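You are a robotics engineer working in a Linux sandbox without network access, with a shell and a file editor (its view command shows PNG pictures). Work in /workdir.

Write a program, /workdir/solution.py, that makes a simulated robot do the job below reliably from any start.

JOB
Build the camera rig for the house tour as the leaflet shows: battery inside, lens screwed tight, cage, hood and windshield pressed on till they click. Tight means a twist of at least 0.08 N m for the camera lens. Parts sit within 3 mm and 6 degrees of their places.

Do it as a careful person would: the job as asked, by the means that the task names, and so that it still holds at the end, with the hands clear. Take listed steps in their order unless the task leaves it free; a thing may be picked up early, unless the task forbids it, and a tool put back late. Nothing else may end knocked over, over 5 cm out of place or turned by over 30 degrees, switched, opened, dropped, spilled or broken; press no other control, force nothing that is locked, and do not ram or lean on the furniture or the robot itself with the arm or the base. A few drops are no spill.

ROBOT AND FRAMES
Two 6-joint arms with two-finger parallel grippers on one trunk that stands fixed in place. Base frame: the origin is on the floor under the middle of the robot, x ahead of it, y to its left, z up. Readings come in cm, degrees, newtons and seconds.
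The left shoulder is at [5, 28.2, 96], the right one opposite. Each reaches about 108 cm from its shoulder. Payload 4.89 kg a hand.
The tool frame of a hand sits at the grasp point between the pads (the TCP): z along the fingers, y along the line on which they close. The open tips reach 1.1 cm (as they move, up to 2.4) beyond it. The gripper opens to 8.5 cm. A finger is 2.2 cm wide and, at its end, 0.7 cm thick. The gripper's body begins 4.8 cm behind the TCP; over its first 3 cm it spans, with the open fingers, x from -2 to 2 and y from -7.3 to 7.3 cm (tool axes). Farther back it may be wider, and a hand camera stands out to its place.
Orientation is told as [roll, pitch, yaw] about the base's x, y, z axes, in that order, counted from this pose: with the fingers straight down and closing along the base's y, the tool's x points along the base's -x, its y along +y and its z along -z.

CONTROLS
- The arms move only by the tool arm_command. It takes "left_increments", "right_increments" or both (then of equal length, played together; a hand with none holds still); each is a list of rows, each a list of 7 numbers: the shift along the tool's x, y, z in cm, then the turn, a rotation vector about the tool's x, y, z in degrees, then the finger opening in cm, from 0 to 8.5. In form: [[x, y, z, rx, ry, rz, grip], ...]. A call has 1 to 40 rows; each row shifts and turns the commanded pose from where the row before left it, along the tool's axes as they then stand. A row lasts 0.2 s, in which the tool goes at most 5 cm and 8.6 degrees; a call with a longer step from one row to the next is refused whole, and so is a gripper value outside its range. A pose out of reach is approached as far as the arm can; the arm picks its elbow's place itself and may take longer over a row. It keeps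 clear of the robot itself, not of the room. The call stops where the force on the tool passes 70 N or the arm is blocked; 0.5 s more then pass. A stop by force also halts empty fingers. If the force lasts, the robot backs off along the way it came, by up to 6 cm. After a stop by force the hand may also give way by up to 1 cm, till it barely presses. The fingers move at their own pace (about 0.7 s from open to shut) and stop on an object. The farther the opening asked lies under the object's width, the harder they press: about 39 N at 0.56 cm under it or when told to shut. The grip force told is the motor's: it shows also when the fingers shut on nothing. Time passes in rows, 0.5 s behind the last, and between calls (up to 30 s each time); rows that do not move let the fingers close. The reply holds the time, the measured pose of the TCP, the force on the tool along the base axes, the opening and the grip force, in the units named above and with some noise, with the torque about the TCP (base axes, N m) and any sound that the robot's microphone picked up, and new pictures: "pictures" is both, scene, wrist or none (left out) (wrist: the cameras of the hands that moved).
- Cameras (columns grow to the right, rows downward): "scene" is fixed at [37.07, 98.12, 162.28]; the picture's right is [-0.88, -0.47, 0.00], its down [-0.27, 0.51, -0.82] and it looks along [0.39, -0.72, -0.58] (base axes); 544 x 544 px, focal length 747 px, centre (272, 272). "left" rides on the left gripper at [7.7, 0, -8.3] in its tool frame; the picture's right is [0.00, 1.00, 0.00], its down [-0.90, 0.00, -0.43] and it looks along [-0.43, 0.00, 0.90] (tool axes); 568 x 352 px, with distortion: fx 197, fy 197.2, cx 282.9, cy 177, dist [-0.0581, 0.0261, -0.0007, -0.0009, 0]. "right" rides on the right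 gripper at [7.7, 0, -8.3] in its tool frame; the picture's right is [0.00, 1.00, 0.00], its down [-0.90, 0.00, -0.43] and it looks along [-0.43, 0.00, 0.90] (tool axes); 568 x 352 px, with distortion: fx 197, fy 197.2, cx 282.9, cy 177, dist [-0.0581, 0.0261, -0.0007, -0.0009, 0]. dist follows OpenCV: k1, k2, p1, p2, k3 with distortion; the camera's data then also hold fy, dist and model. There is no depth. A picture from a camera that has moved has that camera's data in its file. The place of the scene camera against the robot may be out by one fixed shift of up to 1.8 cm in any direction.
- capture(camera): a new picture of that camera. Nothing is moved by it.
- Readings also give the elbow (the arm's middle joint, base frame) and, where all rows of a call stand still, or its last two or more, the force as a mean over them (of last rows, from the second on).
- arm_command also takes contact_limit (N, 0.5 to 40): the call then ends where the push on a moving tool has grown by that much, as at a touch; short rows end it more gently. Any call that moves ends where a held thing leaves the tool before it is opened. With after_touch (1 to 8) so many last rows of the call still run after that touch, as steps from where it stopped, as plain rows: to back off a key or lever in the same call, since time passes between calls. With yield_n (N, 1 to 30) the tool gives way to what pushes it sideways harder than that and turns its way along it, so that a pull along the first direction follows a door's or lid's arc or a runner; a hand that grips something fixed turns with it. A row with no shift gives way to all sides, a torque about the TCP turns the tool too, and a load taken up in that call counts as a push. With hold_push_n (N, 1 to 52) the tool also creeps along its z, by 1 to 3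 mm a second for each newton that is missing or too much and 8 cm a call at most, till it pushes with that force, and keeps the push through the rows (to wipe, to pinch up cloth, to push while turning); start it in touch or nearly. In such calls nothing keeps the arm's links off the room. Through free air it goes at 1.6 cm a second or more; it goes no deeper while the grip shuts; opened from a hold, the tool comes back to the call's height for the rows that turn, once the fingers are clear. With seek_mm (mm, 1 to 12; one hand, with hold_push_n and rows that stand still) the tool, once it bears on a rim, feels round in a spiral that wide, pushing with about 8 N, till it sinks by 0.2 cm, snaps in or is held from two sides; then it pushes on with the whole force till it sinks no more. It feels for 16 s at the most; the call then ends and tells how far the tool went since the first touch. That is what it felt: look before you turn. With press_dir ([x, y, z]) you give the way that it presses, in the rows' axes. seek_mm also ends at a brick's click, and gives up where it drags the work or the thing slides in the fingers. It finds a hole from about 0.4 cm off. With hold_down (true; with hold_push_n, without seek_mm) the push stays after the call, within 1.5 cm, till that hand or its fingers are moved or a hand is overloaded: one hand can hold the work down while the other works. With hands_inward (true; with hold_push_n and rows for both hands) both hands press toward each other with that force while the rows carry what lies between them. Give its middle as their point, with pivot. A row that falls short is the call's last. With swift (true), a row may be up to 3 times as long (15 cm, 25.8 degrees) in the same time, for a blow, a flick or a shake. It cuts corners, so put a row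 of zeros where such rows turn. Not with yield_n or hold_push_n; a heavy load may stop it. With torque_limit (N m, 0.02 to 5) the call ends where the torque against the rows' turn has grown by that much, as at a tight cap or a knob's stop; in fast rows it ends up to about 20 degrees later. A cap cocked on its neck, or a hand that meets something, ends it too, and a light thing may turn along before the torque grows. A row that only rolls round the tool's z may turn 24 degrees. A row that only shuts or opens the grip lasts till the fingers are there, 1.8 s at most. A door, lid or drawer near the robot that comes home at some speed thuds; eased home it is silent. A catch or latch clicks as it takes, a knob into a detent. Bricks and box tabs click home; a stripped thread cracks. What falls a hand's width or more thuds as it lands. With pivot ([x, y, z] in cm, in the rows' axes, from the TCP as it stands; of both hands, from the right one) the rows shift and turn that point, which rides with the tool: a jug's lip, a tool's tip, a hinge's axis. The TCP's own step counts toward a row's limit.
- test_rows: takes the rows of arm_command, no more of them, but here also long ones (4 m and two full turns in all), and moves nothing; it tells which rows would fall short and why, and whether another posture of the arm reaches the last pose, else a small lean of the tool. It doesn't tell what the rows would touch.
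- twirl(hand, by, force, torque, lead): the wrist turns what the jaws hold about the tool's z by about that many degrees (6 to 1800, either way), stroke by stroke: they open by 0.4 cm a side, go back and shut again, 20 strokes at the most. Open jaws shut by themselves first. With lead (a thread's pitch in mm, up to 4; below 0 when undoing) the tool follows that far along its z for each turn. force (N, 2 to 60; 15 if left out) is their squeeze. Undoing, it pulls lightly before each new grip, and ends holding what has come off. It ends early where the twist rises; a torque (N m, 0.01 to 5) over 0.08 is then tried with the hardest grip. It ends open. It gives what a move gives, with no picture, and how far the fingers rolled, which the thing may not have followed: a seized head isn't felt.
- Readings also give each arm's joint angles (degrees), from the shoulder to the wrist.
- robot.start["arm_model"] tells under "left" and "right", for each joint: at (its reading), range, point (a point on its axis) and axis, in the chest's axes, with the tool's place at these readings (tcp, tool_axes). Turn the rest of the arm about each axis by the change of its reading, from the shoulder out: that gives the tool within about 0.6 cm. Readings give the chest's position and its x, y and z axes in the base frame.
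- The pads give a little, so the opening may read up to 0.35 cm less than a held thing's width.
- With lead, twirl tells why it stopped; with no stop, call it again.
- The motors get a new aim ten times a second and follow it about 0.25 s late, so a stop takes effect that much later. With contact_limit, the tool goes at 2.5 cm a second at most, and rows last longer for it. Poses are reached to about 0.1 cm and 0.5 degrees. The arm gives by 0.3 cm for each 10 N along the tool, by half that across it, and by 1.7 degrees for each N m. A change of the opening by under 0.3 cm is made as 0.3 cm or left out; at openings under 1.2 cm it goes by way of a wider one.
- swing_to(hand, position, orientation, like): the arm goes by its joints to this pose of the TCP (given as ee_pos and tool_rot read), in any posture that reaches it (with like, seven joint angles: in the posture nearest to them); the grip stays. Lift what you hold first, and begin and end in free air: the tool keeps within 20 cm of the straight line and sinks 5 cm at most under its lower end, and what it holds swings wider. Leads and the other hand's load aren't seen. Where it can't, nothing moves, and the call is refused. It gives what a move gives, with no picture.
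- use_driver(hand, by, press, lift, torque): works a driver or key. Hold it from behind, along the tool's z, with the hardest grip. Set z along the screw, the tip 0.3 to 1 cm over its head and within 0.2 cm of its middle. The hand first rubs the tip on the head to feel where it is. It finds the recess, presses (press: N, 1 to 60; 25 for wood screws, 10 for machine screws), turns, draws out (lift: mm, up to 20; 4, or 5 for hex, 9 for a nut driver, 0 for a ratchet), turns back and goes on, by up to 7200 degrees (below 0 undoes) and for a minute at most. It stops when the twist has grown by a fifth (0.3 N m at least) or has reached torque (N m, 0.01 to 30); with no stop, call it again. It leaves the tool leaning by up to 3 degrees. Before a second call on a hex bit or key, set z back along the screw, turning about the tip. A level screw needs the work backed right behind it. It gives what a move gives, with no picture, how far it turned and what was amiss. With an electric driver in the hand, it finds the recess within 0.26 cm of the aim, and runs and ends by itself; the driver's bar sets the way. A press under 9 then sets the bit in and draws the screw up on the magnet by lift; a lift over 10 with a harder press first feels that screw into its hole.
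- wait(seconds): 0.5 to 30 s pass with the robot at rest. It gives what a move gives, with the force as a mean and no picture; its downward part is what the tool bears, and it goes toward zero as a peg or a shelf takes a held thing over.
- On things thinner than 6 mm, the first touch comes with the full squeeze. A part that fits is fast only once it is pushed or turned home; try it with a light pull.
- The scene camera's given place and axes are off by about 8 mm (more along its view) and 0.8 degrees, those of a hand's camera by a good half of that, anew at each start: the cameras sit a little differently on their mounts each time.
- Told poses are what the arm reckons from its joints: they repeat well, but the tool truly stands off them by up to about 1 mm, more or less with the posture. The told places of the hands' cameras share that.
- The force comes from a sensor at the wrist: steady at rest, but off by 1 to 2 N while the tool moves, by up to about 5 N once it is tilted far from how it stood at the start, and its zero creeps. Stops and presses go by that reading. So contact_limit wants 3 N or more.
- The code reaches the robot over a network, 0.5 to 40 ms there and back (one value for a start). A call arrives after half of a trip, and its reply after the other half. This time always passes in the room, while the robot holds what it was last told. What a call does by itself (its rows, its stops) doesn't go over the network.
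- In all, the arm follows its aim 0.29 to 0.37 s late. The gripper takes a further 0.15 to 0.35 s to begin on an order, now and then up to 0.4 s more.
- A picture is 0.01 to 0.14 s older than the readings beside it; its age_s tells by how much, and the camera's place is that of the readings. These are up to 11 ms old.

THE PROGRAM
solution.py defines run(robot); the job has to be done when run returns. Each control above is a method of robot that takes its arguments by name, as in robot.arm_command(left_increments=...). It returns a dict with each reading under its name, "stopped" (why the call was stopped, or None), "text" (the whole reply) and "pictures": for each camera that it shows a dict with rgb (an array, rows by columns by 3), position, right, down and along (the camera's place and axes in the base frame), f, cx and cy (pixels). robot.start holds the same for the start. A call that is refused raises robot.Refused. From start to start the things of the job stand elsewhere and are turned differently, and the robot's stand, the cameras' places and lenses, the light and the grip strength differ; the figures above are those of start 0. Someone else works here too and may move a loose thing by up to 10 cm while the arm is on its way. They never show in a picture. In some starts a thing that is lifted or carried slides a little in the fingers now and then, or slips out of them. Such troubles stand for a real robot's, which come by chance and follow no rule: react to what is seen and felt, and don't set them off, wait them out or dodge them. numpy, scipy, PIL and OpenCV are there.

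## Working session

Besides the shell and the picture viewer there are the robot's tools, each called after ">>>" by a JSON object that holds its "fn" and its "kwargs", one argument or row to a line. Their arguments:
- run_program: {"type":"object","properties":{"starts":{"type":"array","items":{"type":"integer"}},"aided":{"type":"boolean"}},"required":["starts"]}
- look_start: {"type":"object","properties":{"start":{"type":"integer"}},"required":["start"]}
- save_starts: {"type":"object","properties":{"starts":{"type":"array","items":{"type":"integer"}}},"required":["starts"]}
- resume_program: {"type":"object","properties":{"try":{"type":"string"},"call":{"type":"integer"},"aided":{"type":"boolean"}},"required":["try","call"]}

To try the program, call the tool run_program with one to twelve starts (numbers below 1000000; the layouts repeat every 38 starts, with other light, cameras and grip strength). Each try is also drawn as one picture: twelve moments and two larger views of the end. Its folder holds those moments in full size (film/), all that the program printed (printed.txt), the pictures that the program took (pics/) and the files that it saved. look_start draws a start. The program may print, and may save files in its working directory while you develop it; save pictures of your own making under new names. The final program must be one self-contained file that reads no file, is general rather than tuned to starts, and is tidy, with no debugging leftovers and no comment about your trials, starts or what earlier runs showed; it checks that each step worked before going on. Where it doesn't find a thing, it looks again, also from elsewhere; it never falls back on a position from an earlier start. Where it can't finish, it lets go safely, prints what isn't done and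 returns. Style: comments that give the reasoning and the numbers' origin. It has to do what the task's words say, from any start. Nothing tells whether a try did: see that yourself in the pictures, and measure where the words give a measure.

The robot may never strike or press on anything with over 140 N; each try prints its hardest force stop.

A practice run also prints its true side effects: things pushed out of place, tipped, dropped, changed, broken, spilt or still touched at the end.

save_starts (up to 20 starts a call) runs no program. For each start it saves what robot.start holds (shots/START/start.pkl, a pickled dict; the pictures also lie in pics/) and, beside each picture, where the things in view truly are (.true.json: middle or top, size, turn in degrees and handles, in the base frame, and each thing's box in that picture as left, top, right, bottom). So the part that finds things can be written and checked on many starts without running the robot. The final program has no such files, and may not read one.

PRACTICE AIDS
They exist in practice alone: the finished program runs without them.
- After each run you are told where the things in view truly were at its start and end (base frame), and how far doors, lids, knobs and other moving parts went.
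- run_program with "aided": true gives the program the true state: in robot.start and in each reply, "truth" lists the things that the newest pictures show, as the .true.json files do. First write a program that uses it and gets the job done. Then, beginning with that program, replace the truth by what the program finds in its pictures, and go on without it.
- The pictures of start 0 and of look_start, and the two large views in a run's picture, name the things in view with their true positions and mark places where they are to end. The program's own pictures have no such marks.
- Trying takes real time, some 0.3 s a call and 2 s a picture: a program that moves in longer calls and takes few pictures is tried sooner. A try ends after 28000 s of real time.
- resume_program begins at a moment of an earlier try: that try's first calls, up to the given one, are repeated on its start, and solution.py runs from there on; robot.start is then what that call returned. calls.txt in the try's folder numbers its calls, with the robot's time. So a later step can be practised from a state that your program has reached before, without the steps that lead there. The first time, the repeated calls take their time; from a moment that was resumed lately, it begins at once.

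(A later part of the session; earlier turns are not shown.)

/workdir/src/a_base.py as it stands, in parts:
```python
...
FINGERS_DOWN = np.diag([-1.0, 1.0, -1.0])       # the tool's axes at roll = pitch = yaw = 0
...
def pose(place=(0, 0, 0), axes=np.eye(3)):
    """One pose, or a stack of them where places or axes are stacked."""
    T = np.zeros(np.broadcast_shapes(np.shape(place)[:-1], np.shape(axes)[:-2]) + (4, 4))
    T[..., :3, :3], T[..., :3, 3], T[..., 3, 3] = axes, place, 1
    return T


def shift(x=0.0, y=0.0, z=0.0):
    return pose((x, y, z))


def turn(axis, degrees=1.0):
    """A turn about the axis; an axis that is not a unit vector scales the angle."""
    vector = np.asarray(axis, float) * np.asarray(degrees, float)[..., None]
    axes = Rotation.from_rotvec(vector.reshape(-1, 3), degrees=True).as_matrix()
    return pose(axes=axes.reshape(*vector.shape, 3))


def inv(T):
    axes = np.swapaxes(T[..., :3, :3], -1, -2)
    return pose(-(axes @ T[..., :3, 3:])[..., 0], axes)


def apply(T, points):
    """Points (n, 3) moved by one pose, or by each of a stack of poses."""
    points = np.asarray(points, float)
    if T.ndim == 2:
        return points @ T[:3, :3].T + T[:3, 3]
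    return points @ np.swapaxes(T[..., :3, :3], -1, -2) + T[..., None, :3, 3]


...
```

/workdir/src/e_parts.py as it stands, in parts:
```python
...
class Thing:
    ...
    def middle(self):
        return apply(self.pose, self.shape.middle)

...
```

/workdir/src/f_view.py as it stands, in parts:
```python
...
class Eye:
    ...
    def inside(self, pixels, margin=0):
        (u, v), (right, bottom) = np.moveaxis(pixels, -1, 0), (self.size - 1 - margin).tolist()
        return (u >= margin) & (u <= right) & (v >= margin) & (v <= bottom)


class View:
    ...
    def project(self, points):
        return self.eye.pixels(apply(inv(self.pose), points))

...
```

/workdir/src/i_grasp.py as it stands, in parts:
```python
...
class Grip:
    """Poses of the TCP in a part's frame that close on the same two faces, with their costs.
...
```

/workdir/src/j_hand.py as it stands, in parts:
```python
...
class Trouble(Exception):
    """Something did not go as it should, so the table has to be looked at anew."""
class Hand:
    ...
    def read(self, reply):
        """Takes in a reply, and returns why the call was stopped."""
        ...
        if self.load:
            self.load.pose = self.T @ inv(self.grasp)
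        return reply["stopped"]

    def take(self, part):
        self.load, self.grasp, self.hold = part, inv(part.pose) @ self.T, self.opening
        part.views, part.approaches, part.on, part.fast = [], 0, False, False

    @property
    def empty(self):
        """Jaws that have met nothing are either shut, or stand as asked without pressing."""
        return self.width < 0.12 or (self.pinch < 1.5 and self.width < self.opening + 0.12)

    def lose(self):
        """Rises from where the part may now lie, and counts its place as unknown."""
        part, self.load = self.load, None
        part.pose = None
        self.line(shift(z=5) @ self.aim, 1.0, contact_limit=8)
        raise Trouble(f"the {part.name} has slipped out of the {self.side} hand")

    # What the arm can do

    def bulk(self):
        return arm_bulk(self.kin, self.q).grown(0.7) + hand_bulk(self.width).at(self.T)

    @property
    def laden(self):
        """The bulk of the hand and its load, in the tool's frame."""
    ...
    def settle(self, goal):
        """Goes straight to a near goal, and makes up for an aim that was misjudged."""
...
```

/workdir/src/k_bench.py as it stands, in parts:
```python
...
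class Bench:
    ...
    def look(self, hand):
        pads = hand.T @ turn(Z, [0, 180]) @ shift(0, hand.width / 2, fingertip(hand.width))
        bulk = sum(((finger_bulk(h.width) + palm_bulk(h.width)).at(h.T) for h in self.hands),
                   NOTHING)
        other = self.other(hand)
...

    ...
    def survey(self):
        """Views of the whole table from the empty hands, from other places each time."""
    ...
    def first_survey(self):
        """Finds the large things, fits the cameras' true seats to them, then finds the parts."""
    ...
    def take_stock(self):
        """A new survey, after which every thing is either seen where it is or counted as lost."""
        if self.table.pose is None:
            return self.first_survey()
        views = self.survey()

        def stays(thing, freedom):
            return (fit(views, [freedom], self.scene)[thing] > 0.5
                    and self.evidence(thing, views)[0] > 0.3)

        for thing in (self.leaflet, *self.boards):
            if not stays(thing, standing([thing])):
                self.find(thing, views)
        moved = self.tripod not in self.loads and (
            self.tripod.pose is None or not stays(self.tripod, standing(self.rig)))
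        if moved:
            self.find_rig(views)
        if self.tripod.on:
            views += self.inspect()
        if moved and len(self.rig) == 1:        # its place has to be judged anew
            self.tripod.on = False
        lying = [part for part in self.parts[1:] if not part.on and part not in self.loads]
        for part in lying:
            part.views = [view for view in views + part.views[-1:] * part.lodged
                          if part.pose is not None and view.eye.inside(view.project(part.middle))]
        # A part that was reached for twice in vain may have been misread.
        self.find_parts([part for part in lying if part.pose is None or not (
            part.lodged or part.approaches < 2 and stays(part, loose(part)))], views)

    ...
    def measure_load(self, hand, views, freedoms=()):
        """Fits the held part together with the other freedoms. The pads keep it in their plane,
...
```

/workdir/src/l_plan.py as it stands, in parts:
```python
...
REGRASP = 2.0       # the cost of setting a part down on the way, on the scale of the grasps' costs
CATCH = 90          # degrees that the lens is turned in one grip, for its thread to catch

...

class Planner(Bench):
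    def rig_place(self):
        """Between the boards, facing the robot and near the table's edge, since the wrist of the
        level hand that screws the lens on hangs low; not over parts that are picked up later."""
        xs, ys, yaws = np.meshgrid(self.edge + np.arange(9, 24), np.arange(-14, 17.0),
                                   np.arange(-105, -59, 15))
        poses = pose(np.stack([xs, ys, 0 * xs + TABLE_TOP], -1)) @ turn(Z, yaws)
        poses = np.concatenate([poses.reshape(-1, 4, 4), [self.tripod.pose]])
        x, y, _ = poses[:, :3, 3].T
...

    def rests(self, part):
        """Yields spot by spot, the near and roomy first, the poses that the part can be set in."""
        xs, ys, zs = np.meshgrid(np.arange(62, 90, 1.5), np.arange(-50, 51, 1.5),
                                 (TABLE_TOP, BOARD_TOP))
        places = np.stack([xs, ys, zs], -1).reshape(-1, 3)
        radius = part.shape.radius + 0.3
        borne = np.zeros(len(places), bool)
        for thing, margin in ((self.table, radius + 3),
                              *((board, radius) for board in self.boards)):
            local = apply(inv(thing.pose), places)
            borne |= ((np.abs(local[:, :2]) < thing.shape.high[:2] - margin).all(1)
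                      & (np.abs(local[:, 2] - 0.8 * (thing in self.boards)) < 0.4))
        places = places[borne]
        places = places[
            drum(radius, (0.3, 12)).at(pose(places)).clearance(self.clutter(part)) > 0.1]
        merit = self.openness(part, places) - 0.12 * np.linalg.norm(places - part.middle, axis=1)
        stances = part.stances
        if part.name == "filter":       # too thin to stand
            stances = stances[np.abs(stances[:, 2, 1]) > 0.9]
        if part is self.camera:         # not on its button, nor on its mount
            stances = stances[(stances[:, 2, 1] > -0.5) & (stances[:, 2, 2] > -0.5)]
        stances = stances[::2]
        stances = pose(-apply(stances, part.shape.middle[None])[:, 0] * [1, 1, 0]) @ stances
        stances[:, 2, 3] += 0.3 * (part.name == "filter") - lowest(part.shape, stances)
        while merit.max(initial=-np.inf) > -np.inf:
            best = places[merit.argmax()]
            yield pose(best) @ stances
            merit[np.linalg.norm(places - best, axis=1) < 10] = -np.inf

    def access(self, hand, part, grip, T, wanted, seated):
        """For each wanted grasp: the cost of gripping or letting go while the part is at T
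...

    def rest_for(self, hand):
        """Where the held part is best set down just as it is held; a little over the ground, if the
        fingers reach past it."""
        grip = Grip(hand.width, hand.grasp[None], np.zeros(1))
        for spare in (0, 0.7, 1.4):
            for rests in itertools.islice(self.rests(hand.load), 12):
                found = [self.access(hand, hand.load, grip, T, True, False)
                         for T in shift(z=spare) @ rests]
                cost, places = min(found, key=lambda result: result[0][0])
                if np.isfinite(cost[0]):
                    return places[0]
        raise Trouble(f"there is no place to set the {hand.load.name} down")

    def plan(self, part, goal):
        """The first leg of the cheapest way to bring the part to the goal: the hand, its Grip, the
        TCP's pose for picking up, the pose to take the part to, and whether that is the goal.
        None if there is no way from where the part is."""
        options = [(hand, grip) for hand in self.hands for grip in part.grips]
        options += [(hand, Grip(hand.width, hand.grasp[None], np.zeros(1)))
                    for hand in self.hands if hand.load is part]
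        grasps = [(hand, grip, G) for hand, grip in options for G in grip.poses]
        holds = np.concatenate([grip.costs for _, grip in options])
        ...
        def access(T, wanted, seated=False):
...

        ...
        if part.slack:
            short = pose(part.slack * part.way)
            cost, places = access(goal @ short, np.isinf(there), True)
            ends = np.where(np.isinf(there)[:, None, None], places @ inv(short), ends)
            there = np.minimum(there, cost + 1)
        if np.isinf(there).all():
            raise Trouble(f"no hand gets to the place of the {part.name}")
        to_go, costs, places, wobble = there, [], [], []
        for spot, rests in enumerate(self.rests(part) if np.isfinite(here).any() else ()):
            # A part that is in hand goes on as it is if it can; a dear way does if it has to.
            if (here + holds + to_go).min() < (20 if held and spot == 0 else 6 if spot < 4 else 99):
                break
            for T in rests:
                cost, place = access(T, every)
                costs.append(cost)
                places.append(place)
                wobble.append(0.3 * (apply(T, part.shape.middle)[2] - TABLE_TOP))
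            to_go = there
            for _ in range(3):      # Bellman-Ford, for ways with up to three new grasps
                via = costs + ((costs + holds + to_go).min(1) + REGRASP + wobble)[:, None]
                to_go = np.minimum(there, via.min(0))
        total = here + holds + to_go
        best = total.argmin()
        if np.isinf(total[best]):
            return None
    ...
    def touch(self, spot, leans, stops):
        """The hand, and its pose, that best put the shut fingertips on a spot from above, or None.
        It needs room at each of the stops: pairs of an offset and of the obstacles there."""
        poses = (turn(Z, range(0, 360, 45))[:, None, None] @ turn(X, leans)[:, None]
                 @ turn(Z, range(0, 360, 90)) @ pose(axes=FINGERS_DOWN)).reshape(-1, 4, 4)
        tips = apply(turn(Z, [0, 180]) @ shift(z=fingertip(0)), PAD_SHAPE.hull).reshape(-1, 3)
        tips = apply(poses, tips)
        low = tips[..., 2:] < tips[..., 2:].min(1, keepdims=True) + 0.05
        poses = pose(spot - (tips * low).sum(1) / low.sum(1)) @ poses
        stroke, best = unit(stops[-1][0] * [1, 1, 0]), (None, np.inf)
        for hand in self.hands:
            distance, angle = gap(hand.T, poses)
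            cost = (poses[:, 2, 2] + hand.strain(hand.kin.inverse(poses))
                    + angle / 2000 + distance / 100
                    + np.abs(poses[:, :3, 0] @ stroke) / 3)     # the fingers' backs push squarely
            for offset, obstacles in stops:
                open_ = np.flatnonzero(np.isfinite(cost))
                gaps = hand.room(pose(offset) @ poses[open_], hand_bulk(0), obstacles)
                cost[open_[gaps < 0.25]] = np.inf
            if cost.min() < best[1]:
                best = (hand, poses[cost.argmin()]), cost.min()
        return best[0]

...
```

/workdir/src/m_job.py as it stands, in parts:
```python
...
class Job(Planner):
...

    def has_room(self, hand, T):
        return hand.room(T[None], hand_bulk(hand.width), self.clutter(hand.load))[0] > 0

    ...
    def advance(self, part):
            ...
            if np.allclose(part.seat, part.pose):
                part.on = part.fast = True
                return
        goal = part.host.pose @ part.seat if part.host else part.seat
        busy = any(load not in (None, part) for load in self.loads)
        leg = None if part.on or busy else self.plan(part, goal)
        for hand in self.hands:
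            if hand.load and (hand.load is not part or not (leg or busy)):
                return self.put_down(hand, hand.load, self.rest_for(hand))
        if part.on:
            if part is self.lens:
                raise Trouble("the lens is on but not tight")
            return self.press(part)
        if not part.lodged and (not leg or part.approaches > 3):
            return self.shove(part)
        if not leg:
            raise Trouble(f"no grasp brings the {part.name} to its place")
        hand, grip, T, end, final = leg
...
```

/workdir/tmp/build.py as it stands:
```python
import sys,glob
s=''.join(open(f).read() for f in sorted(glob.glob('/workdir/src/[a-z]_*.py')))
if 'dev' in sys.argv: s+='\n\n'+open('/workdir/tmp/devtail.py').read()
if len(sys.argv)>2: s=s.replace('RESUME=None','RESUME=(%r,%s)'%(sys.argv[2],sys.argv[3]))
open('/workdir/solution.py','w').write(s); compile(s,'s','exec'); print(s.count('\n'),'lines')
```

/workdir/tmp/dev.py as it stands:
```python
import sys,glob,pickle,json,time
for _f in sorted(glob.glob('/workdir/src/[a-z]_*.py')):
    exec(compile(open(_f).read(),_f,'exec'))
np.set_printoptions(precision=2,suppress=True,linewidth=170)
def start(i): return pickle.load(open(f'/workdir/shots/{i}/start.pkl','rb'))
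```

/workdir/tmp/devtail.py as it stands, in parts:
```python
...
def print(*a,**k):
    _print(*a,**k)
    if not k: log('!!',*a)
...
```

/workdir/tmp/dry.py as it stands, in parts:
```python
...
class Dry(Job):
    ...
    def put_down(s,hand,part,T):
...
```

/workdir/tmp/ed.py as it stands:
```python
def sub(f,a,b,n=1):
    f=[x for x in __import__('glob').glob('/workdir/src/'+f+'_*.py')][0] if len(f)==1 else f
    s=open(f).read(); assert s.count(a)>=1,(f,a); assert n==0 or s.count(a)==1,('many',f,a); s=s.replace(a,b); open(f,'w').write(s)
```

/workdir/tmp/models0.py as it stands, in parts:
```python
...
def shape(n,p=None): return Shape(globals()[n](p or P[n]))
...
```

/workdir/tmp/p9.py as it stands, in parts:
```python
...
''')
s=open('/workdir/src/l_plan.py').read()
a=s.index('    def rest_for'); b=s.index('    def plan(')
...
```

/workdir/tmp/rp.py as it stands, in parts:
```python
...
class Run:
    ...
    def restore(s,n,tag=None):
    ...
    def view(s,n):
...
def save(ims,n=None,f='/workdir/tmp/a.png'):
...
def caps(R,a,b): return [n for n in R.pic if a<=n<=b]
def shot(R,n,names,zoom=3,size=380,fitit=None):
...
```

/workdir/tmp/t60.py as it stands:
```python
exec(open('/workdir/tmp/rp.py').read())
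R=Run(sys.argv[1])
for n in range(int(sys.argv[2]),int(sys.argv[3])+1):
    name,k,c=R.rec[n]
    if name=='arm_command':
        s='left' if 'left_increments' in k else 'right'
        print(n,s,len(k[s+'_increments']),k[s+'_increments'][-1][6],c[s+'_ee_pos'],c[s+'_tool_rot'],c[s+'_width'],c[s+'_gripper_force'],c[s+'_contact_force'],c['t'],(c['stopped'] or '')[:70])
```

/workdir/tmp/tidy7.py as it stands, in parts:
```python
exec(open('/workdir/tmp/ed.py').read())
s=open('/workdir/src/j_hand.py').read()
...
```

>>> {"fn": "run_program", "kwargs": {
  "starts": [149,150,151,152,153,154]
}}

```text
start 149: the program ran to its end; ended at 1011 s after 419 calls; force stops 0; side effects: none; picture: runs/062_start149/film.png
truly, at the start (base frame, cm): tripod grip middle [76.6, 8.0, 79.0], turned -21.0 degrees; battery pack middle [66.4, 31.9, 77.1], turned -59.0 degrees; video camera middle [87.5, 45.8, 76.6], turned -121.0 degrees; video light middle [83.6, -9.9, 78.0], turned -126.0 degrees; light filter middle [73.9, -28.0, 77.4], turned -90.0 degrees; microphone middle [84.0, -31.2, 78.8], turned -19.0 degrees; camera cage middle [83.3, 30.5, 77.4], turned -117.0 degrees; camera lens middle [67.2, -17.2, 75.9], turned -36.0 degrees; lens hood middle [65.7, -25.2, 75.0], turned -151.0 degrees; foam windshield middle [98.4, -24.5, 75.7], turned 88.0 degrees; parts board middle [81.0, -20.5, 75.2], turned -90.0 degrees; parts board middle [81.3, 38.9, 75.0], turned -91.0 degrees
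truly, at the end (base frame, cm): tripod grip middle [77.0, 4.1, 79.0], turned -91.0 degrees; video camera middle [74.7, 4.2, 89.0], turned -91.0 degrees; video light middle [74.5, -2.8, 89.4], turned -91.0 degrees; light filter middle [73.6, -2.7, 91.4], turned 89.0 degrees; microphone middle [75.0, 10.8, 90.3], turned 171.0 degrees; camera cage middle [74.9, 4.1, 85.4], turned -91.0 degrees; camera lens middle [71.8, 4.2, 89.6], turned 89.0 degrees; lens hood middle [69.9, 4.2, 89.6], turned 89.0 degrees; foam windshield middle [75.0, 10.8, 93.3], turned 39.0 degrees; parts board middle [81.3, 38.9, 75.0], turned -91.0 degrees
Looking again, since the camera seems no longer to be where it was.
Done.
calls 419 1164s cpu 192s 535 MB

start 150: the program ran to its end; ended at 1059 s after 418 calls; force stops 0; side effects: none; picture: runs/062_start150/film.png
truly, at the start (base frame, cm): tripod grip middle [72.3, -2.6, 79.0], turned 104.0 degrees; battery pack middle [73.0, 24.5, 77.9], turned -83.0 degrees; video camera middle [66.9, 18.2, 76.2], turned -179.0 degrees; video light middle [82.8, -21.2, 78.0], turned -15.0 degrees; light filter middle [75.4, -37.0, 77.4], turned -86.0 degrees; microphone middle [66.4, -33.1, 78.0], turned 153.0 degrees; camera cage middle [88.6, 30.6, 77.4], turned 113.0 degrees; camera lens middle [75.6, -22.7, 76.3], turned -174.0 degrees; lens hood middle [66.0, -43.4, 75.0], turned 66.0 degrees; foam windshield middle [65.2, -24.8, 75.7], turned 100.0 degrees; parts board middle [82.0, -28.9, 75.2], turned -86.0 degrees
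truly, at the end (base frame, cm): tripod grip middle [78.9, 0.2, 79.0], turned -90.0 degrees; video camera middle [76.6, 0.2, 89.0], turned -90.0 degrees; video light middle [76.5, -6.8, 89.4], turned -90.0 degrees; light filter middle [75.5, -6.7, 91.4], turned -90.0 degrees; microphone middle [76.7, 6.8, 90.3], turned 130.0 degrees; camera cage middle [76.8, 0.2, 85.4], turned -90.0 degrees; camera lens middle [73.7, 0.2, 89.6], turned -90.0 degrees; lens hood middle [71.8, 0.2, 89.6], turned 90.0 degrees; foam windshield middle [76.7, 6.8, 93.3], turned -24.0 degrees
Looking again, since the light has slipped out of the right hand.
Done.
calls 418 1259s cpu 211s 523 MB

start 151: the program ran to its end; ended at 1034 s after 432 calls; force stops 0; side effects: none; picture: runs/062_start151/film.png
truly, at the start (base frame, cm): tripod grip middle [73.0, 7.4, 79.0], turned -45.0 degrees; battery pack middle [74.3, 30.7, 77.9], turned 47.0 degrees; video camera middle [65.7, 40.5, 76.6], turned 126.0 degrees; video light middle [92.4, -19.4, 78.0], turned -155.0 degrees; light filter middle [73.5, -33.5, 77.4], turned -95.0 degrees; microphone middle [97.5, -38.7, 75.1], turned 90.0 degrees; camera cage middle [91.3, 42.1, 77.1], turned -127.0 degrees; camera lens middle [67.2, -37.3, 75.9], turned 177.0 degrees; lens hood middle [72.4, -26.3, 75.8], turned 6.0 degrees; foam windshield middle [84.5, -32.4, 77.6], turned -6.0 degrees; parts board middle [78.1, 34.9, 75.0], turned -78.0 degrees
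truly, at the end (base frame, cm): tripod grip middle [79.0, 0.1, 79.0], turned -89.0 degrees; video camera middle [76.7, 0.1, 89.0], turned -89.0 degrees; video light middle [76.8, -6.8, 89.4], turned -89.0 degrees; light filter middle [75.8, -6.8, 91.4], turned -89.0 degrees; microphone middle [76.8, 6.8, 90.3], turned 50.0 degrees; camera cage middle [76.9, 0.1, 85.4], turned -89.0 degrees; camera lens middle [73.8, 0.1, 89.6], turned -89.0 degrees; lens hood middle [71.9, 0.1, 89.6], turned 91.0 degrees; foam windshield middle [76.8, 6.8, 93.3], turned -22.0 degrees; parts board middle [78.1, 34.9, 75.0], turned -78.0 degrees
Looking again, since the battery has slipped out of the left hand.
Done.
calls 432 1168s cpu 192s 517 MB

start 152: the program ran to its end; ended at 930 s after 362 calls; force stops 0; side effects: none; picture: runs/062_start152/film.png
truly, at the start (base frame, cm): tripod grip middle [86.8, 2.1, 79.0], turned 171.0 degrees; battery pack middle [85.2, 19.5, 77.9], turned -178.0 degrees; video camera middle [73.5, 27.3, 76.6], turned -30.0 degrees; video light middle [86.6, -27.7, 78.0], turned -104.0 degrees; light filter middle [76.2, -37.8, 77.4], turned -100.0 degrees; microphone middle [91.3, -41.8, 78.8], turned -21.0 degrees; camera cage middle [93.0, 33.6, 77.4], turned 111.0 degrees; camera lens middle [68.9, -34.7, 75.7], turned 88.0 degrees; lens hood middle [98.2, -32.3, 75.5], turned 140.0 degrees; foam windshield middle [75.5, -24.9, 77.6], turned -68.0 degrees
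truly, at the end (base frame, cm): tripod grip middle [79.8, 0.0, 79.0], turned -89.0 degrees; video camera middle [77.4, 0.0, 89.0], turned -89.0 degrees; video light middle [77.5, -6.9, 89.4], turned -89.0 degrees; light filter middle [76.5, -6.9, 91.4], turned -89.0 degrees; microphone middle [77.6, 6.7, 90.3], turned 96.0 degrees; camera cage middle [77.7, 0.0, 85.4], turned -89.0 degrees; camera lens middle [74.6, -0.1, 89.6], turned 91.0 degrees; lens hood middle [72.7, -0.1, 89.6], turned -89.0 degrees; foam windshield middle [77.6, 6.7, 93.3], turned -162.0 degrees
Done.
calls 362 1139s cpu 192s 429 MB

start 153: the program ran to its end; ended at 1697 s after 714 calls; force stops 0; side effects: none; picture: runs/062_start153/film.png
truly, at the start (base frame, cm): tripod grip middle [84.2, -0.8, 79.0], turned -24.0 degrees; battery pack middle [75.6, 18.8, 77.9], turned 176.0 degrees; video camera middle [72.5, 38.8, 76.3], turned 13.0 degrees; video light middle [101.2, -29.3, 77.2], turned -160.0 degrees; light filter middle [77.2, -39.8, 77.4], turned -78.0 degrees; microphone middle [101.8, -36.5, 75.1], turned 100.0 degrees; camera cage middle [84.7, 21.3, 77.4], turned 85.0 degrees; camera lens middle [80.2, -26.3, 76.3], turned -14.0 degrees; lens hood middle [89.8, -40.8, 75.8], turned -167.0 degrees; foam windshield middle [90.8, -19.8, 77.6], turned -165.0 degrees; parts board middle [82.6, -30.9, 75.2], turned -78.0 degrees
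truly, at the end (base frame, cm): tripod grip middle [79.7, -0.1, 79.0], turned -90.0 degrees; video camera middle [77.4, -0.1, 89.0], turned -90.0 degrees; video light middle [77.4, -7.0, 89.4], turned -91.0 degrees; light filter middle [76.4, -7.0, 91.4], turned -91.0 degrees; microphone middle [77.6, 6.6, 90.3], turned 11.0 degrees; camera cage middle [77.6, -0.1, 85.4], turned -90.0 degrees; camera lens middle [74.5, -0.1, 89.6], turned 90.0 degrees; lens hood middle [72.6, -0.1, 89.6], turned 91.0 degrees; foam windshield middle [77.6, 6.6, 93.3], turned -90.0 degrees
Looking again, since the tripod has slipped out of the right hand.
Looking again, since the cage has slipped out of the left hand.
Looking again, since the right hand has met something on its way.
Looking again, since the right hand has met something on its way.
Looking again, since the right hand has met something on its way.
Looking again, since the right hand has met something on its way.
Looking again, since the right hand has met something on its way.
Looking again, since the right hand has met something on its way.
Looking again, since the right hand has met something on its way.
Looking again, since the right hand has met something on its way.
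Looking again, since the right hand has met something on its way.
Done.
calls 714 1842s cpu 345s 589 MB

start 154: the program ran to its end; ended at 1013 s after 417 calls; force stops 0; side effects: none; picture: runs/062_start154/film.png
truly, at the start (base frame, cm): tripod grip middle [79.7, -3.8, 79.0], turned -165.0 degrees; battery pack middle [80.2, 12.7, 77.9], turned 111.0 degrees; video camera middle [72.2, 34.0, 76.5], turned 92.0 degrees; video light middle [65.8, -24.4, 77.2], turned 2.0 degrees; light filter middle [74.7, -41.8, 77.4], turned -94.0 degrees; microphone middle [98.5, -43.8, 75.1], turned 82.0 degrees; camera cage middle [94.7, 21.8, 77.1], turned -147.0 degrees; camera lens middle [87.8, -32.9, 76.3], turned -169.0 degrees; lens hood middle [86.5, -23.4, 75.8], turned -21.0 degrees; foam windshield middle [94.0, -26.5, 77.6], turned -66.0 degrees; parts board middle [82.3, -34.8, 75.2], turned -94.0 degrees
truly, at the end (base frame, cm): tripod grip middle [76.8, -1.9, 79.0], turned -90.0 degrees; video camera middle [74.5, -1.8, 89.0], turned -90.0 degrees; video light middle [74.5, -8.7, 89.4], turned -92.0 degrees; light filter middle [73.5, -8.8, 91.4], turned 88.0 degrees; microphone middle [74.8, 4.9, 90.3], turned 6.0 degrees; camera cage middle [74.7, -1.9, 85.4], turned -90.0 degrees; camera lens middle [71.6, -1.8, 89.6], turned -87.0 degrees; lens hood middle [69.7, -1.8, 89.6], turned -90.0 degrees; foam windshield middle [74.8, 4.9, 93.3], turned -162.0 degrees
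Looking again, since the camera seems no longer to be where it was.
Done.
calls 417 1185s cpu 195s 531 MB
```

```bash
cd /workdir; grep -v " SEATED" runs/062_start153/log.txt | grep -B3 "met something" | cut -c1-230 | head -50; grep -v " SEATED" runs/062_start153/log.txt | sed -n '/cage has slipped/,/met something/p' | cut -c1-200 | tail -30
```

```text
403  closed microphone 1.55
404 plan microphone right held ('rest', array([ 90.05, -43.06,  75.1 ]), array([0., 1., 0.])) 1219s
406    > arm_command r {'contact_limit': 10} [0.0, -0.5, 0.9] ['stopped in row 1 (right hand']
407 !! Looking again, since the right hand has met something on its way.
430 plan microphone right held ('rest', array([ 72.95, -46.06,  75.1 ]), array([0., 1., 0.])) 1277s
434    > arm_command r {'contact_limit': 10} [-0.8, -0.3, 0.9] ['stopped in row 4 (right hand']
435 !! Looking again, since the right hand has met something on its way.
456 plan microphone right held ('rest', array([ 72.95, -46.06,  75.1 ]), array([0., 1., 0.])) 1335s
458    > arm_command r {'contact_limit': 10} [-0.8, 0.0, 0.5] ['stopped in row 4 (right hand']
459 !! Looking again, since the right hand has met something on its way.
479 plan microphone right held ('rest', array([ 72.95, -46.06,  75.1 ]), array([0., 1., 0.])) 1387s
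481    > arm_command r {'contact_limit': 10} [-1.9, 0.0, 0.4] ['stopped in row 4 (right hand']
482 !! Looking again, since the right hand has met something on its way.
504 plan microphone right held ('rest', array([ 72.95, -46.06,  75.1 ]), array([0., 1., 0.])) 1439s
508    > arm_command r {'contact_limit': 10} [-1.2, -0.4, 0.2] ['stopped in row 4 (right hand']
509 !! Looking again, since the right hand has met something on its way.
527 plan microphone right held ('rest', array([ 72.95, -46.06,  75.1 ]), array([0., 1., 0.])) 1489s
529    > arm_command r {'contact_limit': 10} [-1.4, -1.6, -0.6] ['stopped in row 4 (right hand']
530 !! Looking again, since the right hand has met something on its way.
550 plan microphone right held ('rest', array([ 72.95, -46.06,  75.1 ]), array([0., 1., 0.])) 1538s
554    > arm_command r {'contact_limit': 10} [-1.3, -0.6, 1.1] ['stopped in row 4 (right hand']
555 !! Looking again, since the right hand has met something on its way.
577 plan microphone right held ('rest', array([ 72.95, -46.06,  75.1 ]), array([0., 1., 0.])) 1592s
580    > arm_command r {'contact_limit': 10} [-1.2, -0.4, -0.4] ['stopped in row 4 (right hand']
581 !! Looking again, since the right hand has met something on its way.
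600 plan microphone right held ('rest', array([ 72.95, -46.06,  75.1 ]), array([0., 1., 0.])) 1648s
602    > arm_command r {'contact_limit': 10} [-1.7, 0.3, -1.0] ['stopped in row 4 (right hand']
603 !! Looking again, since the right hand has met something on its way.
316 plan hood right held final 981s
322  load [-0.   -0.17  0.24 -0.27  0.7   0.01] 0.70 host [-0.02  0.03  0.04  0.04  0.11  0.02] 0.81 rel [ 0.05 -0.08  3.98 -0.24  0.55 -0.  ]
326  closed camera 5.61
330  load [ 0.   -0.01 -0.03  0.05  0.49  0.01] 0.75 host [-0.02  0.04  0.03  0.1   0.34  0.01] 0.74 rel [-0.03  0.01  0.98  0.4   0.65  0.  ]
332    > arm_command r {'contact_limit': 7} [-0.5, -0.4, 0.2] ['stopped in row 12 (right hand']
332   at [-0.01 -0.03  0.04  0.06  0.21 -0.  ]
333    > arm_command r {'contact_limit': 19.0} [-1.9, -0.5, 0.1] ['heard: snap', 'stopped in row 22 (right hand']
333   at [ 0.09 -0.07 -0.48  0.06  0.21 -0.  ]
339 plan light right w2.2 lean 15 final 1056s
348  confirm [-0.06 -0.02  0.02  0.3  -0.08  0.06] 0.91
352  closed light 2.15
353 plan light right held final 1079s
363  load [-0.14 -0.03 -0.01  0.2   0.18 -0.04] 0.84 host [-0.01  0.03 -0.05 -0.    0.03  0.  ] 0.91 rel [-0.04 -0.06  4.62  0.16 -0.02 -0.01]
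366  load [-0.04 -0.04  0.01 -0.09  0.1  -0.15] 0.77 host [-0.    0.04 -0.04  0.    0.01 -0.07] 0.85 rel [ 0.   -0.01  1.93  0.07  0.11 -0.11]
368    > arm_command r {'contact_limit': 7} [-1.6, -0.3, 1.4] ['stopped in row 20 (right hand']
368   at [-0.02  0.01 -0.04  0.07  0.11 -0.11]
372 plan filter right w0.3 lean 3 final 1124s
376  confirm [-0.01 -0.01  0.    2.95  0.01 -0.66] 0.85
380  closed filter 0.26
381 plan filter right held final 1141s
385  load [ 0.12  0.01 -0.01 -0.17  0.02  0.11] 0.79 host [ 0.01  0.03 -0.11 -0.02  0.01 -0.42] 0.88 rel [ 0.17  0.1   6.94 -0.26 -0.04  1.  ]
388  load [ 0.01 -0.03 -0.07 -0.11 -0.34  0.91] 0.89 host [ 0.02  0.03 -0.11 -0.03 -0.01 -0.38] 0.89 rel [ 0.03 -0.04  4.26 -0.38 -0.39  1.35]
390    > arm_command r {'contact_limit': 7} [-1.3, -0.3, 1.2] ['stopped in row 37 (right hand']
390   at [ 0.01  0.01 -0.03  0.12 -0.1   0.15]
394 plan microphone right w1.6 lean 14 ('rest', array([ 83.45, -41.94,  75.9 ]), array([0., 1., 0.])) 1190s
399  confirm [ 0.    0.01  0.03 -0.13  0.26 -0.01] 0.92
403  closed microphone 1.55
404 plan microphone right held ('rest', array([ 90.05, -43.06,  75.1 ]), array([0., 1., 0.])) 1219s
406    > arm_command r {'contact_limit': 10} [0.0, -0.5, 0.9] ['stopped in row 1 (right hand']
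407 !! Looking again, since the right hand has met something on its way.
```

```bash
cd /workdir; python tmp/t60.py 062_start153 400 408 | cut -c1-160; python tmp/t60.py 062_start153 431 435 | cut -c1-160; python tmp/t60.py 062_start153 601 603 | cut -c1-160; grep -v " SEATED" runs/062_start153/log.txt | sed -n '/^603/,$p' | cut -c1-200 | head -22; cat > tmp/t99.py <<'EOF'
exec(open('/workdir/tmp/rp.py').read())
R=Run('062_start153')
ns=[n for n in R.pic if n>603 and R.rec[n][1]['camera']=='right'][:1]
ims=[]
for n in ns: 
    ims.append(shot(R,n,['microphone'],2,520))
for n in caps(R,407,430):
    J=R.restore(n); v=R.view(n); m=J.parts[8]; m.pose=J.hands[1].T@inv(J.hands[1].grasp)
    if v.eye.inside(v.project(m.middle),20) and len(ims)<2: ims.append(shot(R,n,['microphone'],5,520)); print(n)
save(ims)
EOF
python tmp/t99.py
```

```text
400 right 1 3.0 [97.97, -37.27, 82.13] [0.4, -14.0, 9.8] 3.0 0.0 [-1.2, -0.9, 0.4] 1013.8 
401 right 10 3.0 [99.21, -37.01, 77.4] [0.4, -14.0, 9.8] 3.0 0.1 [-1.1, -0.8, 0.7] 1016.5 
402 right 4 3.0 [99.31, -37.05, 76.74] [0.4, -14.0, 9.8] 3.0 0.1 [-0.9, -1.2, 0.7] 1018.0 
403 right 1 0.0 [99.31, -37.06, 76.75] [0.4, -14.0, 10.3] 1.55 31.7 [-1.0, -1.2, 1.0] 1019.2 
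404 right 5 0.0 [99.38, -36.98, 79.76] [0.4, -14.0, 10.3] 1.55 31.8 [-2.0, -0.8, -0.5] 1021.1 
405 right 21 0.0 [89.8, -44.51, 83.78] [-0.1, -14.9, -104.2] 1.58 31.5 [-0.5, -0.4, -0.9] 1028.1 
406 right 3 0.0 [89.84, -44.48, 83.61] [0.0, -14.9, -104.2] 1.58 31.9 [0.0, -0.5, 0.9] 1029.3 stopped in row 1 (right hand): the force on the tool changed by as
407 right 1 0.0 [89.82, -44.5, 83.78] [-0.1, -14.9, -104.2] 1.58 31.5 [-0.5, -0.1, -0.6] 1030.2 
408 right 7 0.0 [72.19, -50.04, 87.94] [-0.1, -14.9, -104.2] 1.58 31.5 [-0.7, -0.2, -1.0] 1032.3 
431 left 17 8.5 [51.96, 52.06, 103.82] [-0.1, -0.4, 0.2] 8.51 0.1 [-0.7, -0.3, 0.4] 1080.5 
432 left 1 8.5 [51.98, 52.05, 103.83] [0.0, -0.3, 0.2] 8.51 0.1 [-0.5, -0.2, 0.4] 1081.4 
433 left 1 8.5 [51.98, 52.07, 104.05] [-0.3, 0.1, -0.3] 8.51 0.1 [-0.5, -0.4, -0.6] 1082.2 
434 right 6 0.0 [72.79, -48.56, 83.55] [-0.2, -14.6, -86.1] 1.58 32.0 [-0.8, -0.3, 0.9] 1085.3 stopped in row 4 (right hand): the force on the tool changed by a
435 right 4 0.0 [71.91, -50.12, 88.0] [0.0, -14.7, -104.3] 1.58 31.8 [-0.5, -0.2, -0.3] 1087.9 
601 left 17 8.5 [52.1, 52.0, 104.08] [0.2, 0.0, 0.0] 8.51 0.1 [0.0, -0.4, 0.6] 1459.2 
602 right 6 0.0 [72.84, -48.45, 82.85] [0.0, -14.6, -85.4] 1.55 31.4 [-1.7, 0.3, -1.0] 1462.5 stopped in row 4 (right hand): the force on the tool changed by as
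603 right 4 0.0 [71.98, -50.07, 88.03] [-0.3, -14.8, -104.6] 1.55 31.8 [-0.9, -0.4, -0.7] 1465.4 
603 !! Looking again, since the right hand has met something on its way.
623 plan microphone right held ('rest', array([ 72.95, -46.06,  75.1 ]), array([0., 1., 0.])) 1696s
630  load [ 0.    0.25  0.37 27.9  -0.03 -0.23] 0.70
632    > arm_command r {'contact_limit': 3.5} [-1.0, -0.5, 0.6] ['stopped in row 10 (right hand']
635 plan microphone right w1.6 lean 15 final 1717s
638  confirm [-0.05 -0.21  0.26 -0.23 -0.02  0.58] 0.92
642  closed microphone 1.55
643 plan microphone right held final 1723s
650  load [ 0.07 -0.21  0.1  -2.55  0.37  0.01] 0.89 host [ 0.04 -0.04 -0.02  0.03 -0.07 -0.11] 0.77 rel [ 0.18 -0.13  4.88 -2.45  0.23 -0.  ]
653  load [-0.02  0.04  0.01  0.22 -0.   -0.  ] 0.78 host [ 0.03 -0.04 -0.03  0.05 -0.06  0.04] 0.81 rel [-0.    0.01  2.15  0.26 -0.07  0.  ]
655    > arm_command r {'contact_limit': 7} [-1.1, -1.2, 2.2] ['stopped in row 21 (right hand']
655   at [ 0.04  0.03 -0.    0.16 -0.07 -0.  ]
659 plan windshield right w3.4 lean 6 final 1753s
666  confirm [-0.32  0.23  0.19  2.43  3.65 -0.13] 0.57
666 plan windshield right w3.4 lean 1 final 1762s
668  confirm [-0.08  0.01  0.25  0.47  2.91  0.25] 0.7
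672  closed windshield 2.48
673 plan windshield right held final 1769s
677  load [ 0.26  0.09 -0.    0.53 -3.3   0.37] 0.77 host [-0.04 -0.01 -0.09 -0.03 -0.01  0.  ] 0.76 rel [ 0.25 -0.04  6.97  0.78 -3.26  0.  ]
680  load [-0.02  0.04  0.02 -0.29  0.64  0.28] 0.73 host [-0.02 -0.01 -0.09 -0.03 -0.    0.04] 0.73 rel [-0.02 -0.09  4.27 -0.28  0.58  0.  ]
682    > arm_command r {'contact_limit': 3} [-1.8, -0.3, 1.2] ['stopped in row 10 (right hand']
682   at [-0.04 -0.04  3.64  0.11  0.26 -0.  ]
428
```

View /workdir/tmp/a.png

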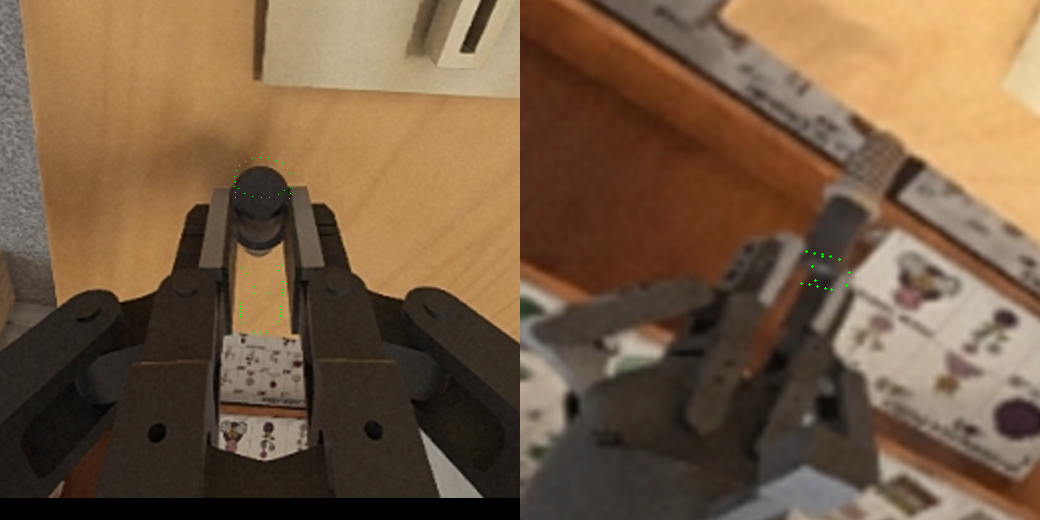

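```bash
cd /workdir; cat > tmp/tidy8.py <<'EOF'
exec(open('/workdir/tmp/ed.py').read())
sub('k','''            return self.first_survey()
        views = self.survey()
''','''            return self.first_survey()
        for hand in self.hands:
            if hand.load:       # it may have swung in the fingers, and hang lower than thought
                self.measure_load(hand, [self.look(hand)])
        views = self.survey()
''')
EOF
python tmp/tidy8.py; python tmp/build.py dev 062_start153 407
```

```text
2696 lines
```

>>> {"fn": "resume_program", "kwargs": {
  "try": "062_start153",
  "call": 407
}}

```text
start 153: the program ran to its end; ended at 1893 s after 265 calls; force stops 0; side effects: rig mic is still touched; picture: runs/063_start153/film.png
truly, at the start (base frame, cm): tripod grip middle [84.2, -0.8, 79.0], turned -24.0 degrees; battery pack middle [75.6, 18.8, 77.9], turned 176.0 degrees; video camera middle [72.5, 38.8, 76.3], turned 13.0 degrees; video light middle [101.2, -29.3, 77.2], turned -160.0 degrees; light filter middle [77.2, -39.8, 77.4], turned -78.0 degrees; microphone middle [101.8, -36.5, 75.1], turned 100.0 degrees; camera cage middle [84.7, 21.3, 77.4], turned 85.0 degrees; camera lens middle [80.2, -26.3, 76.3], turned -14.0 degrees; lens hood middle [89.8, -40.8, 75.8], turned -167.0 degrees; foam windshield middle [90.8, -19.8, 77.6], turned -165.0 degrees; parts board middle [82.6, -30.9, 75.2], turned -78.0 degrees
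truly, at the end (base frame, cm): tripod grip middle [79.7, -0.1, 79.0], turned -90.0 degrees; video camera middle [77.4, -0.1, 89.0], turned -90.0 degrees; video light middle [77.4, -7.0, 89.4], turned -91.0 degrees; light filter middle [76.4, -7.0, 91.4], turned -91.0 degrees; microphone middle [71.9, -50.2, 82.5], turned 63.0 degrees; camera cage middle [77.6, -0.1, 85.4], turned -90.0 degrees; camera lens middle [74.5, -0.1, 89.6], turned 90.0 degrees; lens hood middle [72.6, -0.1, 89.6], turned 91.0 degrees; foam windshield middle [90.8, -19.8, 77.6], turned -165.0 degrees; parts board middle [82.6, -30.9, 75.2], turned -78.0 degrees
Looking again, since there is no place to set the microphone down.
Looking again, since there is no place to set the microphone down.
Looking again, since there is no place to set the microphone down.
Looking again, since there is no place to set the microphone down.
Looking again, since there is no place to set the microphone down.
Looking again, since there is no place to set the microphone down.
Looking again, since there is no place to set the microphone down.
Looking again, since there is no place to set the microphone down.
Looking again, since there is no place to set the microphone down.
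Looking again, since there is no place to set the microphone down.
Looking again, since there is no place to set the microphone down.
Looking again, since there is no place to set the microphone down.
Giving up, since there is no place to set the microphone down.
The right hand is not clear yet, since there is no place to set the microphone down.
The right hand is not clear yet, since there is no place to set the microphone down.
The right hand is not clear yet, since there is no place to set the microphone down.
Not done: microphone, windshield
calls 265 1828s cpu 530s 309 MB
```

```bash
cd /workdir; grep -v " SEATED" runs/063_start153/log.txt | cut -c1-200 | head -16
```

```text
1  load [ 0.01  0.13  1.2  79.69 -0.09 -0.67] 0.84
20 !! Looking again, since there is no place to set the microphone down.
21  load [-0.   -0.02 -0.05  0.11 -0.   -0.  ] 0.81
39 !! Looking again, since there is no place to set the microphone down.
40  load [ 0.   -0.01  0.01  0.11 -0.   -0.  ] 0.85
58 !! Looking again, since there is no place to set the microphone down.
59  load [-0.   -0.05 -0.03  0.01 -0.   -0.  ] 0.86
77 !! Looking again, since there is no place to set the microphone down.
78  load [-0.    0.02  0.   -0.04  0.    0.  ] 0.89
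101 !! Looking again, since there is no place to set the microphone down.
102  load [-0.    0.01 -0.02  0.07  0.   -0.  ] 0.88
123 !! Looking again, since there is no place to set the microphone down.
124  load [-0.   -0.01 -0.01  0.13  0.   -0.  ] 0.87
142 !! Looking again, since there is no place to set the microphone down.
143  load [ 0.    0.    0.04  0.07  0.   -0.  ] 0.86
161 !! Looking again, since there is no place to set the microphone down.
```

```bash
cd /workdir; cat > tmp/tidy9.py <<'EOF'
exec(open('/workdir/tmp/ed.py').read())
sub('i','''    @property
    def home(self):''','''    @property
    def steady(self):
        """The stances that it may be set down in."""
        stances = self.stances
        if self.name == "filter":       # too thin to stand
            stances = stances[np.abs(stances[:, 2, 1]) > 0.9]
        if self.name == "camera":       # not on its button, nor on its mount
            stances = stances[(stances[:, 2, 1] > -0.5) & (stances[:, 2, 2] > -0.5)]
        return stances[::2]

    @property
    def home(self):''')
sub('l','''    def rests(self, part):
        """Yields spot by spot, the near and roomy first, the poses that the part can be set in."""''','''    def rests(self, part, stances):
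        """Yields spot by spot, the near and roomy first, the part's poses in these stances."""''')
sub('l','''        stances = part.stances
        if part.name == "filter":       # too thin to stand
            stances = stances[np.abs(stances[:, 2, 1]) > 0.9]
        if part is self.camera:         # not on its button, nor on its mount
            stances = stances[(stances[:, 2, 1] > -0.5) & (stances[:, 2, 2] > -0.5)]
        stances = stances[::2]
''','')
s=open('/workdir/src/l_plan.py').read()
a=s.index('    def rest_for(self, hand):'); b=s.index('    def plan(self, part, goal):')
s=s[:a]+'''    def rest_for(self, hand, stances):
        """Where the held part is best set down just as it is held, with its middle low; a little
        over the ground, if the fingers reach past it. None if it cannot be done."""
        part, grip = hand.load, Grip(hand.width, hand.grasp[None], np.zeros(1))
        for spare in (0, 0.7, 1.4):
            for rests in itertools.islice(self.rests(part, stances), 12):
                costs, places = zip(*(self.access(hand, part, grip, T, True, False)
                                      for T in shift(z=spare) @ rests))
                costs = np.ravel(costs) + apply(rests, part.shape.middle[None])[:, 0, 2]
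                if np.isfinite(costs.min()):
                    return places[costs.argmin()][0]
        return None

'''+s[b:]
open('/workdir/src/l_plan.py','w').write(s)
sub('l','''        for spot, rests in enumerate(self.rests(part) if np.isfinite(here).any() else ()):
''','''        spots = self.rests(part, part.steady) if np.isfinite(here).any() else ()
        for spot, rests in enumerate(spots):
''')
sub('l','''        poses = (turn(Z, range(0, 360, 45))[:, None, None] @ turn(X, leans)[:, None]
                 @ turn(Z, range(0, 360, 90)) @ pose(axes=FINGERS_DOWN)).reshape(-1, 4, 4)
''','''        poses = leaning(leans)
''')
sub('l','''class Planner(Bench):''','''def leaning(leans):
    """Orientations of the tool that lean by these angles: to eight sides, and rolled four ways."""
    return (turn(Z, range(0, 360, 45))[:, None, None] @ turn(X, leans)[:, None]
            @ turn(Z, range(0, 360, 90)) @ pose(axes=FINGERS_DOWN)).reshape(-1, 4, 4)


class Planner(Bench):''')
sub('m','''    def has_room(self, hand, T):''','''    def free(self, hand):
        """Sets down what the hand holds. A part that has swung so far in the fingers that it can
        neither be stood nor laid flat is lowered till one end touches, and left to settle."""
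        part = hand.load
        T = self.rest_for(hand, part.steady)
        if T is not None:
            return self.put_down(hand, part, T)
        T = self.rest_for(hand, leaning((0, 25, 45, 65)) @ inv(hand.grasp))
        if T is None:
            raise Trouble(f"there is no place to set the {part.name} down")
        self.put_down(hand, part, T)
        if not hand.load:
            part.pose = None
            raise Trouble(f"the {part.name} had to be set down at a slant")

    def has_room(self, hand, T):''')
sub('m','''                return self.put_down(hand, hand.load, self.rest_for(hand))
''','''                return self.free(hand)
''')
sub('m','''            self.put_down(hand, hand.load, self.rest_for(hand))
''','''            self.free(hand)
''')
EOF
python tmp/tidy9.py; awk 'length>100 {print FILENAME": "FNR": "$0}' src/*.py; grep -n "rest_for\|\.rests(" src/*.py tmp/dry.py; cat > tmp/t100.py <<'EOF'
exec(open('/workdir/tmp/rp.py').read())
import time
R=Run('063_start153'); J=R.restore(30,'advance'); h=J.hands[1]; p=h.load
t=time.time(); print(J.rest_for(h,p.steady),time.time()-t)
t=time.time(); T=J.rest_for(h,leaning((0,25,45,65))@inv(h.grasp)); print(T,apply(T,p.shape.middle),T@h.grasp,time.time()-t)
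EOF
python tmp/build.py dev 062_start153 407; python tmp/t100.py
```

```text
src/l_plan.py:114:    def rest_for(self, hand, stances):
src/l_plan.py:119:            for rests in itertools.islice(self.rests(part, stances), 12):
src/l_plan.py:157:        spots = self.rests(part, part.steady) if np.isfinite(here).any() else ()
src/m_job.py:93:        T = self.rest_for(hand, part.steady)
src/m_job.py:96:        T = self.rest_for(hand, leaning((0, 25, 45, 65)) @ inv(hand.grasp))
2721 lines
None 2.044989585876465
[[  1.    -0.    -0.01  74.03]
 [  0.01  -0.35   0.94 -53.82]
 [ -0.    -0.94  -0.35  77.48]
 [  0.     0.     0.     1.  ]] [ 74.   -50.    76.06] [[  0.     1.    -0.    74.02]
 [  0.42  -0.     0.91 -55.44]
 [  0.91  -0.    -0.42  77.46]
 [  0.     0.     0.     1.  ]] 1.6779499053955078
```

```bash
cd /workdir; cat > tmp/tidy10.py <<'EOF'
exec(open('/workdir/tmp/ed.py').read())
sub('l','''np.ravel(costs) + apply(rests, part.shape.middle[None])[:, 0, 2]''','''np.ravel(costs) + WOBBLE * apply(rests, part.shape.middle[None])[:, 0, 2]''')
sub('l','''wobble.append(0.3 * (apply''','''wobble.append(WOBBLE * (apply''')
sub('l','''CATCH = 90 ''','''WOBBLE = 0.3        # what is added for each cm that its middle is then over the table
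CATCH = 90 ''')
EOF
python tmp/tidy10.py; python tmp/build.py dev 062_start153 407; python tmp/t100.py
```

```text
2722 lines
None 2.1253018379211426
[[  1.    -0.    -0.08  74.33]
 [  0.07  -0.43   0.9  -53.67]
 [ -0.04  -0.9   -0.43  78.09]
 [  0.     0.     0.     1.  ]] [ 74.   -50.    76.34] [[ -0.01   1.    -0.07  74.43]
 [  0.5    0.07   0.86 -55.28]
 [  0.87  -0.03  -0.5   78.2 ]
 [  0.     0.     0.     1.  ]] 1.7321233749389648
```

>>> {"fn": "resume_program", "kwargs": {
  "try": "062_start153",
  "call": 407
}}

```text
start 153: the program ran to its end; ended at 1560 s after 222 calls; force stops 0; side effects: none; picture: runs/064_start153/film.png
truly, at the start (base frame, cm): tripod grip middle [84.2, -0.8, 79.0], turned -24.0 degrees; battery pack middle [75.6, 18.8, 77.9], turned 176.0 degrees; video camera middle [72.5, 38.8, 76.3], turned 13.0 degrees; video light middle [101.2, -29.3, 77.2], turned -160.0 degrees; light filter middle [77.2, -39.8, 77.4], turned -78.0 degrees; microphone middle [101.8, -36.5, 75.1], turned 100.0 degrees; camera cage middle [84.7, 21.3, 77.4], turned 85.0 degrees; camera lens middle [80.2, -26.3, 76.3], turned -14.0 degrees; lens hood middle [89.8, -40.8, 75.8], turned -167.0 degrees; foam windshield middle [90.8, -19.8, 77.6], turned -165.0 degrees; parts board middle [82.6, -30.9, 75.2], turned -78.0 degrees
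truly, at the end (base frame, cm): tripod grip middle [79.7, -0.1, 79.0], turned -90.0 degrees; video camera middle [77.4, -0.1, 89.0], turned -90.0 degrees; video light middle [77.4, -7.0, 89.4], turned -91.0 degrees; light filter middle [76.4, -7.0, 91.4], turned -91.0 degrees; microphone middle [77.6, 6.6, 90.3], turned -177.0 degrees; camera cage middle [77.6, -0.1, 85.4], turned -90.0 degrees; camera lens middle [74.5, -0.1, 89.6], turned 90.0 degrees; lens hood middle [72.6, -0.1, 89.6], turned 91.0 degrees; foam windshield middle [77.6, 6.6, 93.3], turned 33.0 degrees
Looking again, since the microphone had to be set down at a slant.
Looking again, since the windshield has slipped out of the right hand.
Done.
calls 222 413s cpu 133s 427 MB
```

```bash
cd /workdir; grep -v " SEATED" runs/064_start153/log.txt | cut -c1-200 | head -16
```

```text
1  load [ 0.01  0.11  1.22 79.77 -0.09 -0.67] 0.85
24  load [ 0.    0.11  0.1   0.48 -0.   -0.  ] 0.71
29 !! Looking again, since the microphone had to be set down at a slant.
72  UNSEATED microphone [-0.01  0.04  0.   -0.01 -0.01 -0.  ] 0.23 g-1.5 [-0.16  0.01  1.82 -0.41  1.9   0.  ] 0.29 g-1.3
72 find microphone 0.88 [ 74.09 -50.6   75.05] [-0.1   1.    0.01]
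72 plan microphone right w1.6 lean 6 ('rest', array([ 72.95, -53.94,  75.1 ]), array([ 0., -1.,  0.])) 175s
76  confirm [-0.01 -0.04 -0.04 -0.44  0.09 -1.42] 0.92
80  closed microphone 1.58
81 plan microphone right held ('rest', array([ 75.05, -53.94,  75.1 ]), array([0., 1., 0.])) 191s
83  load [-0.    0.08  0.05  0.74  0.02  0.  ] 0.92
85    > arm_command r {'contact_limit': 3.5} [-1.6, -0.9, 0.4] ['stopped in row 9 (right hand']
88 plan microphone right w1.6 lean 15 final 199s
91  confirm [ 0.51 -0.2   0.19 -2.19 -0.25 -1.15] 0.86
91 plan microphone right w1.6 lean 13 final 203s
93  confirm [-0.03 -0.09 -0.01  0.8   0.16  0.02] 0.88
97  closed microphone 1.58
```

```bash
cd /workdir; python tmp/build.py dev; grep -n "^RESUME" solution.py; rm -rf /tmp/src_bak5; cp -r src /tmp/src_bak5
```

```text
2722 lines
2633:RESUME=None
```

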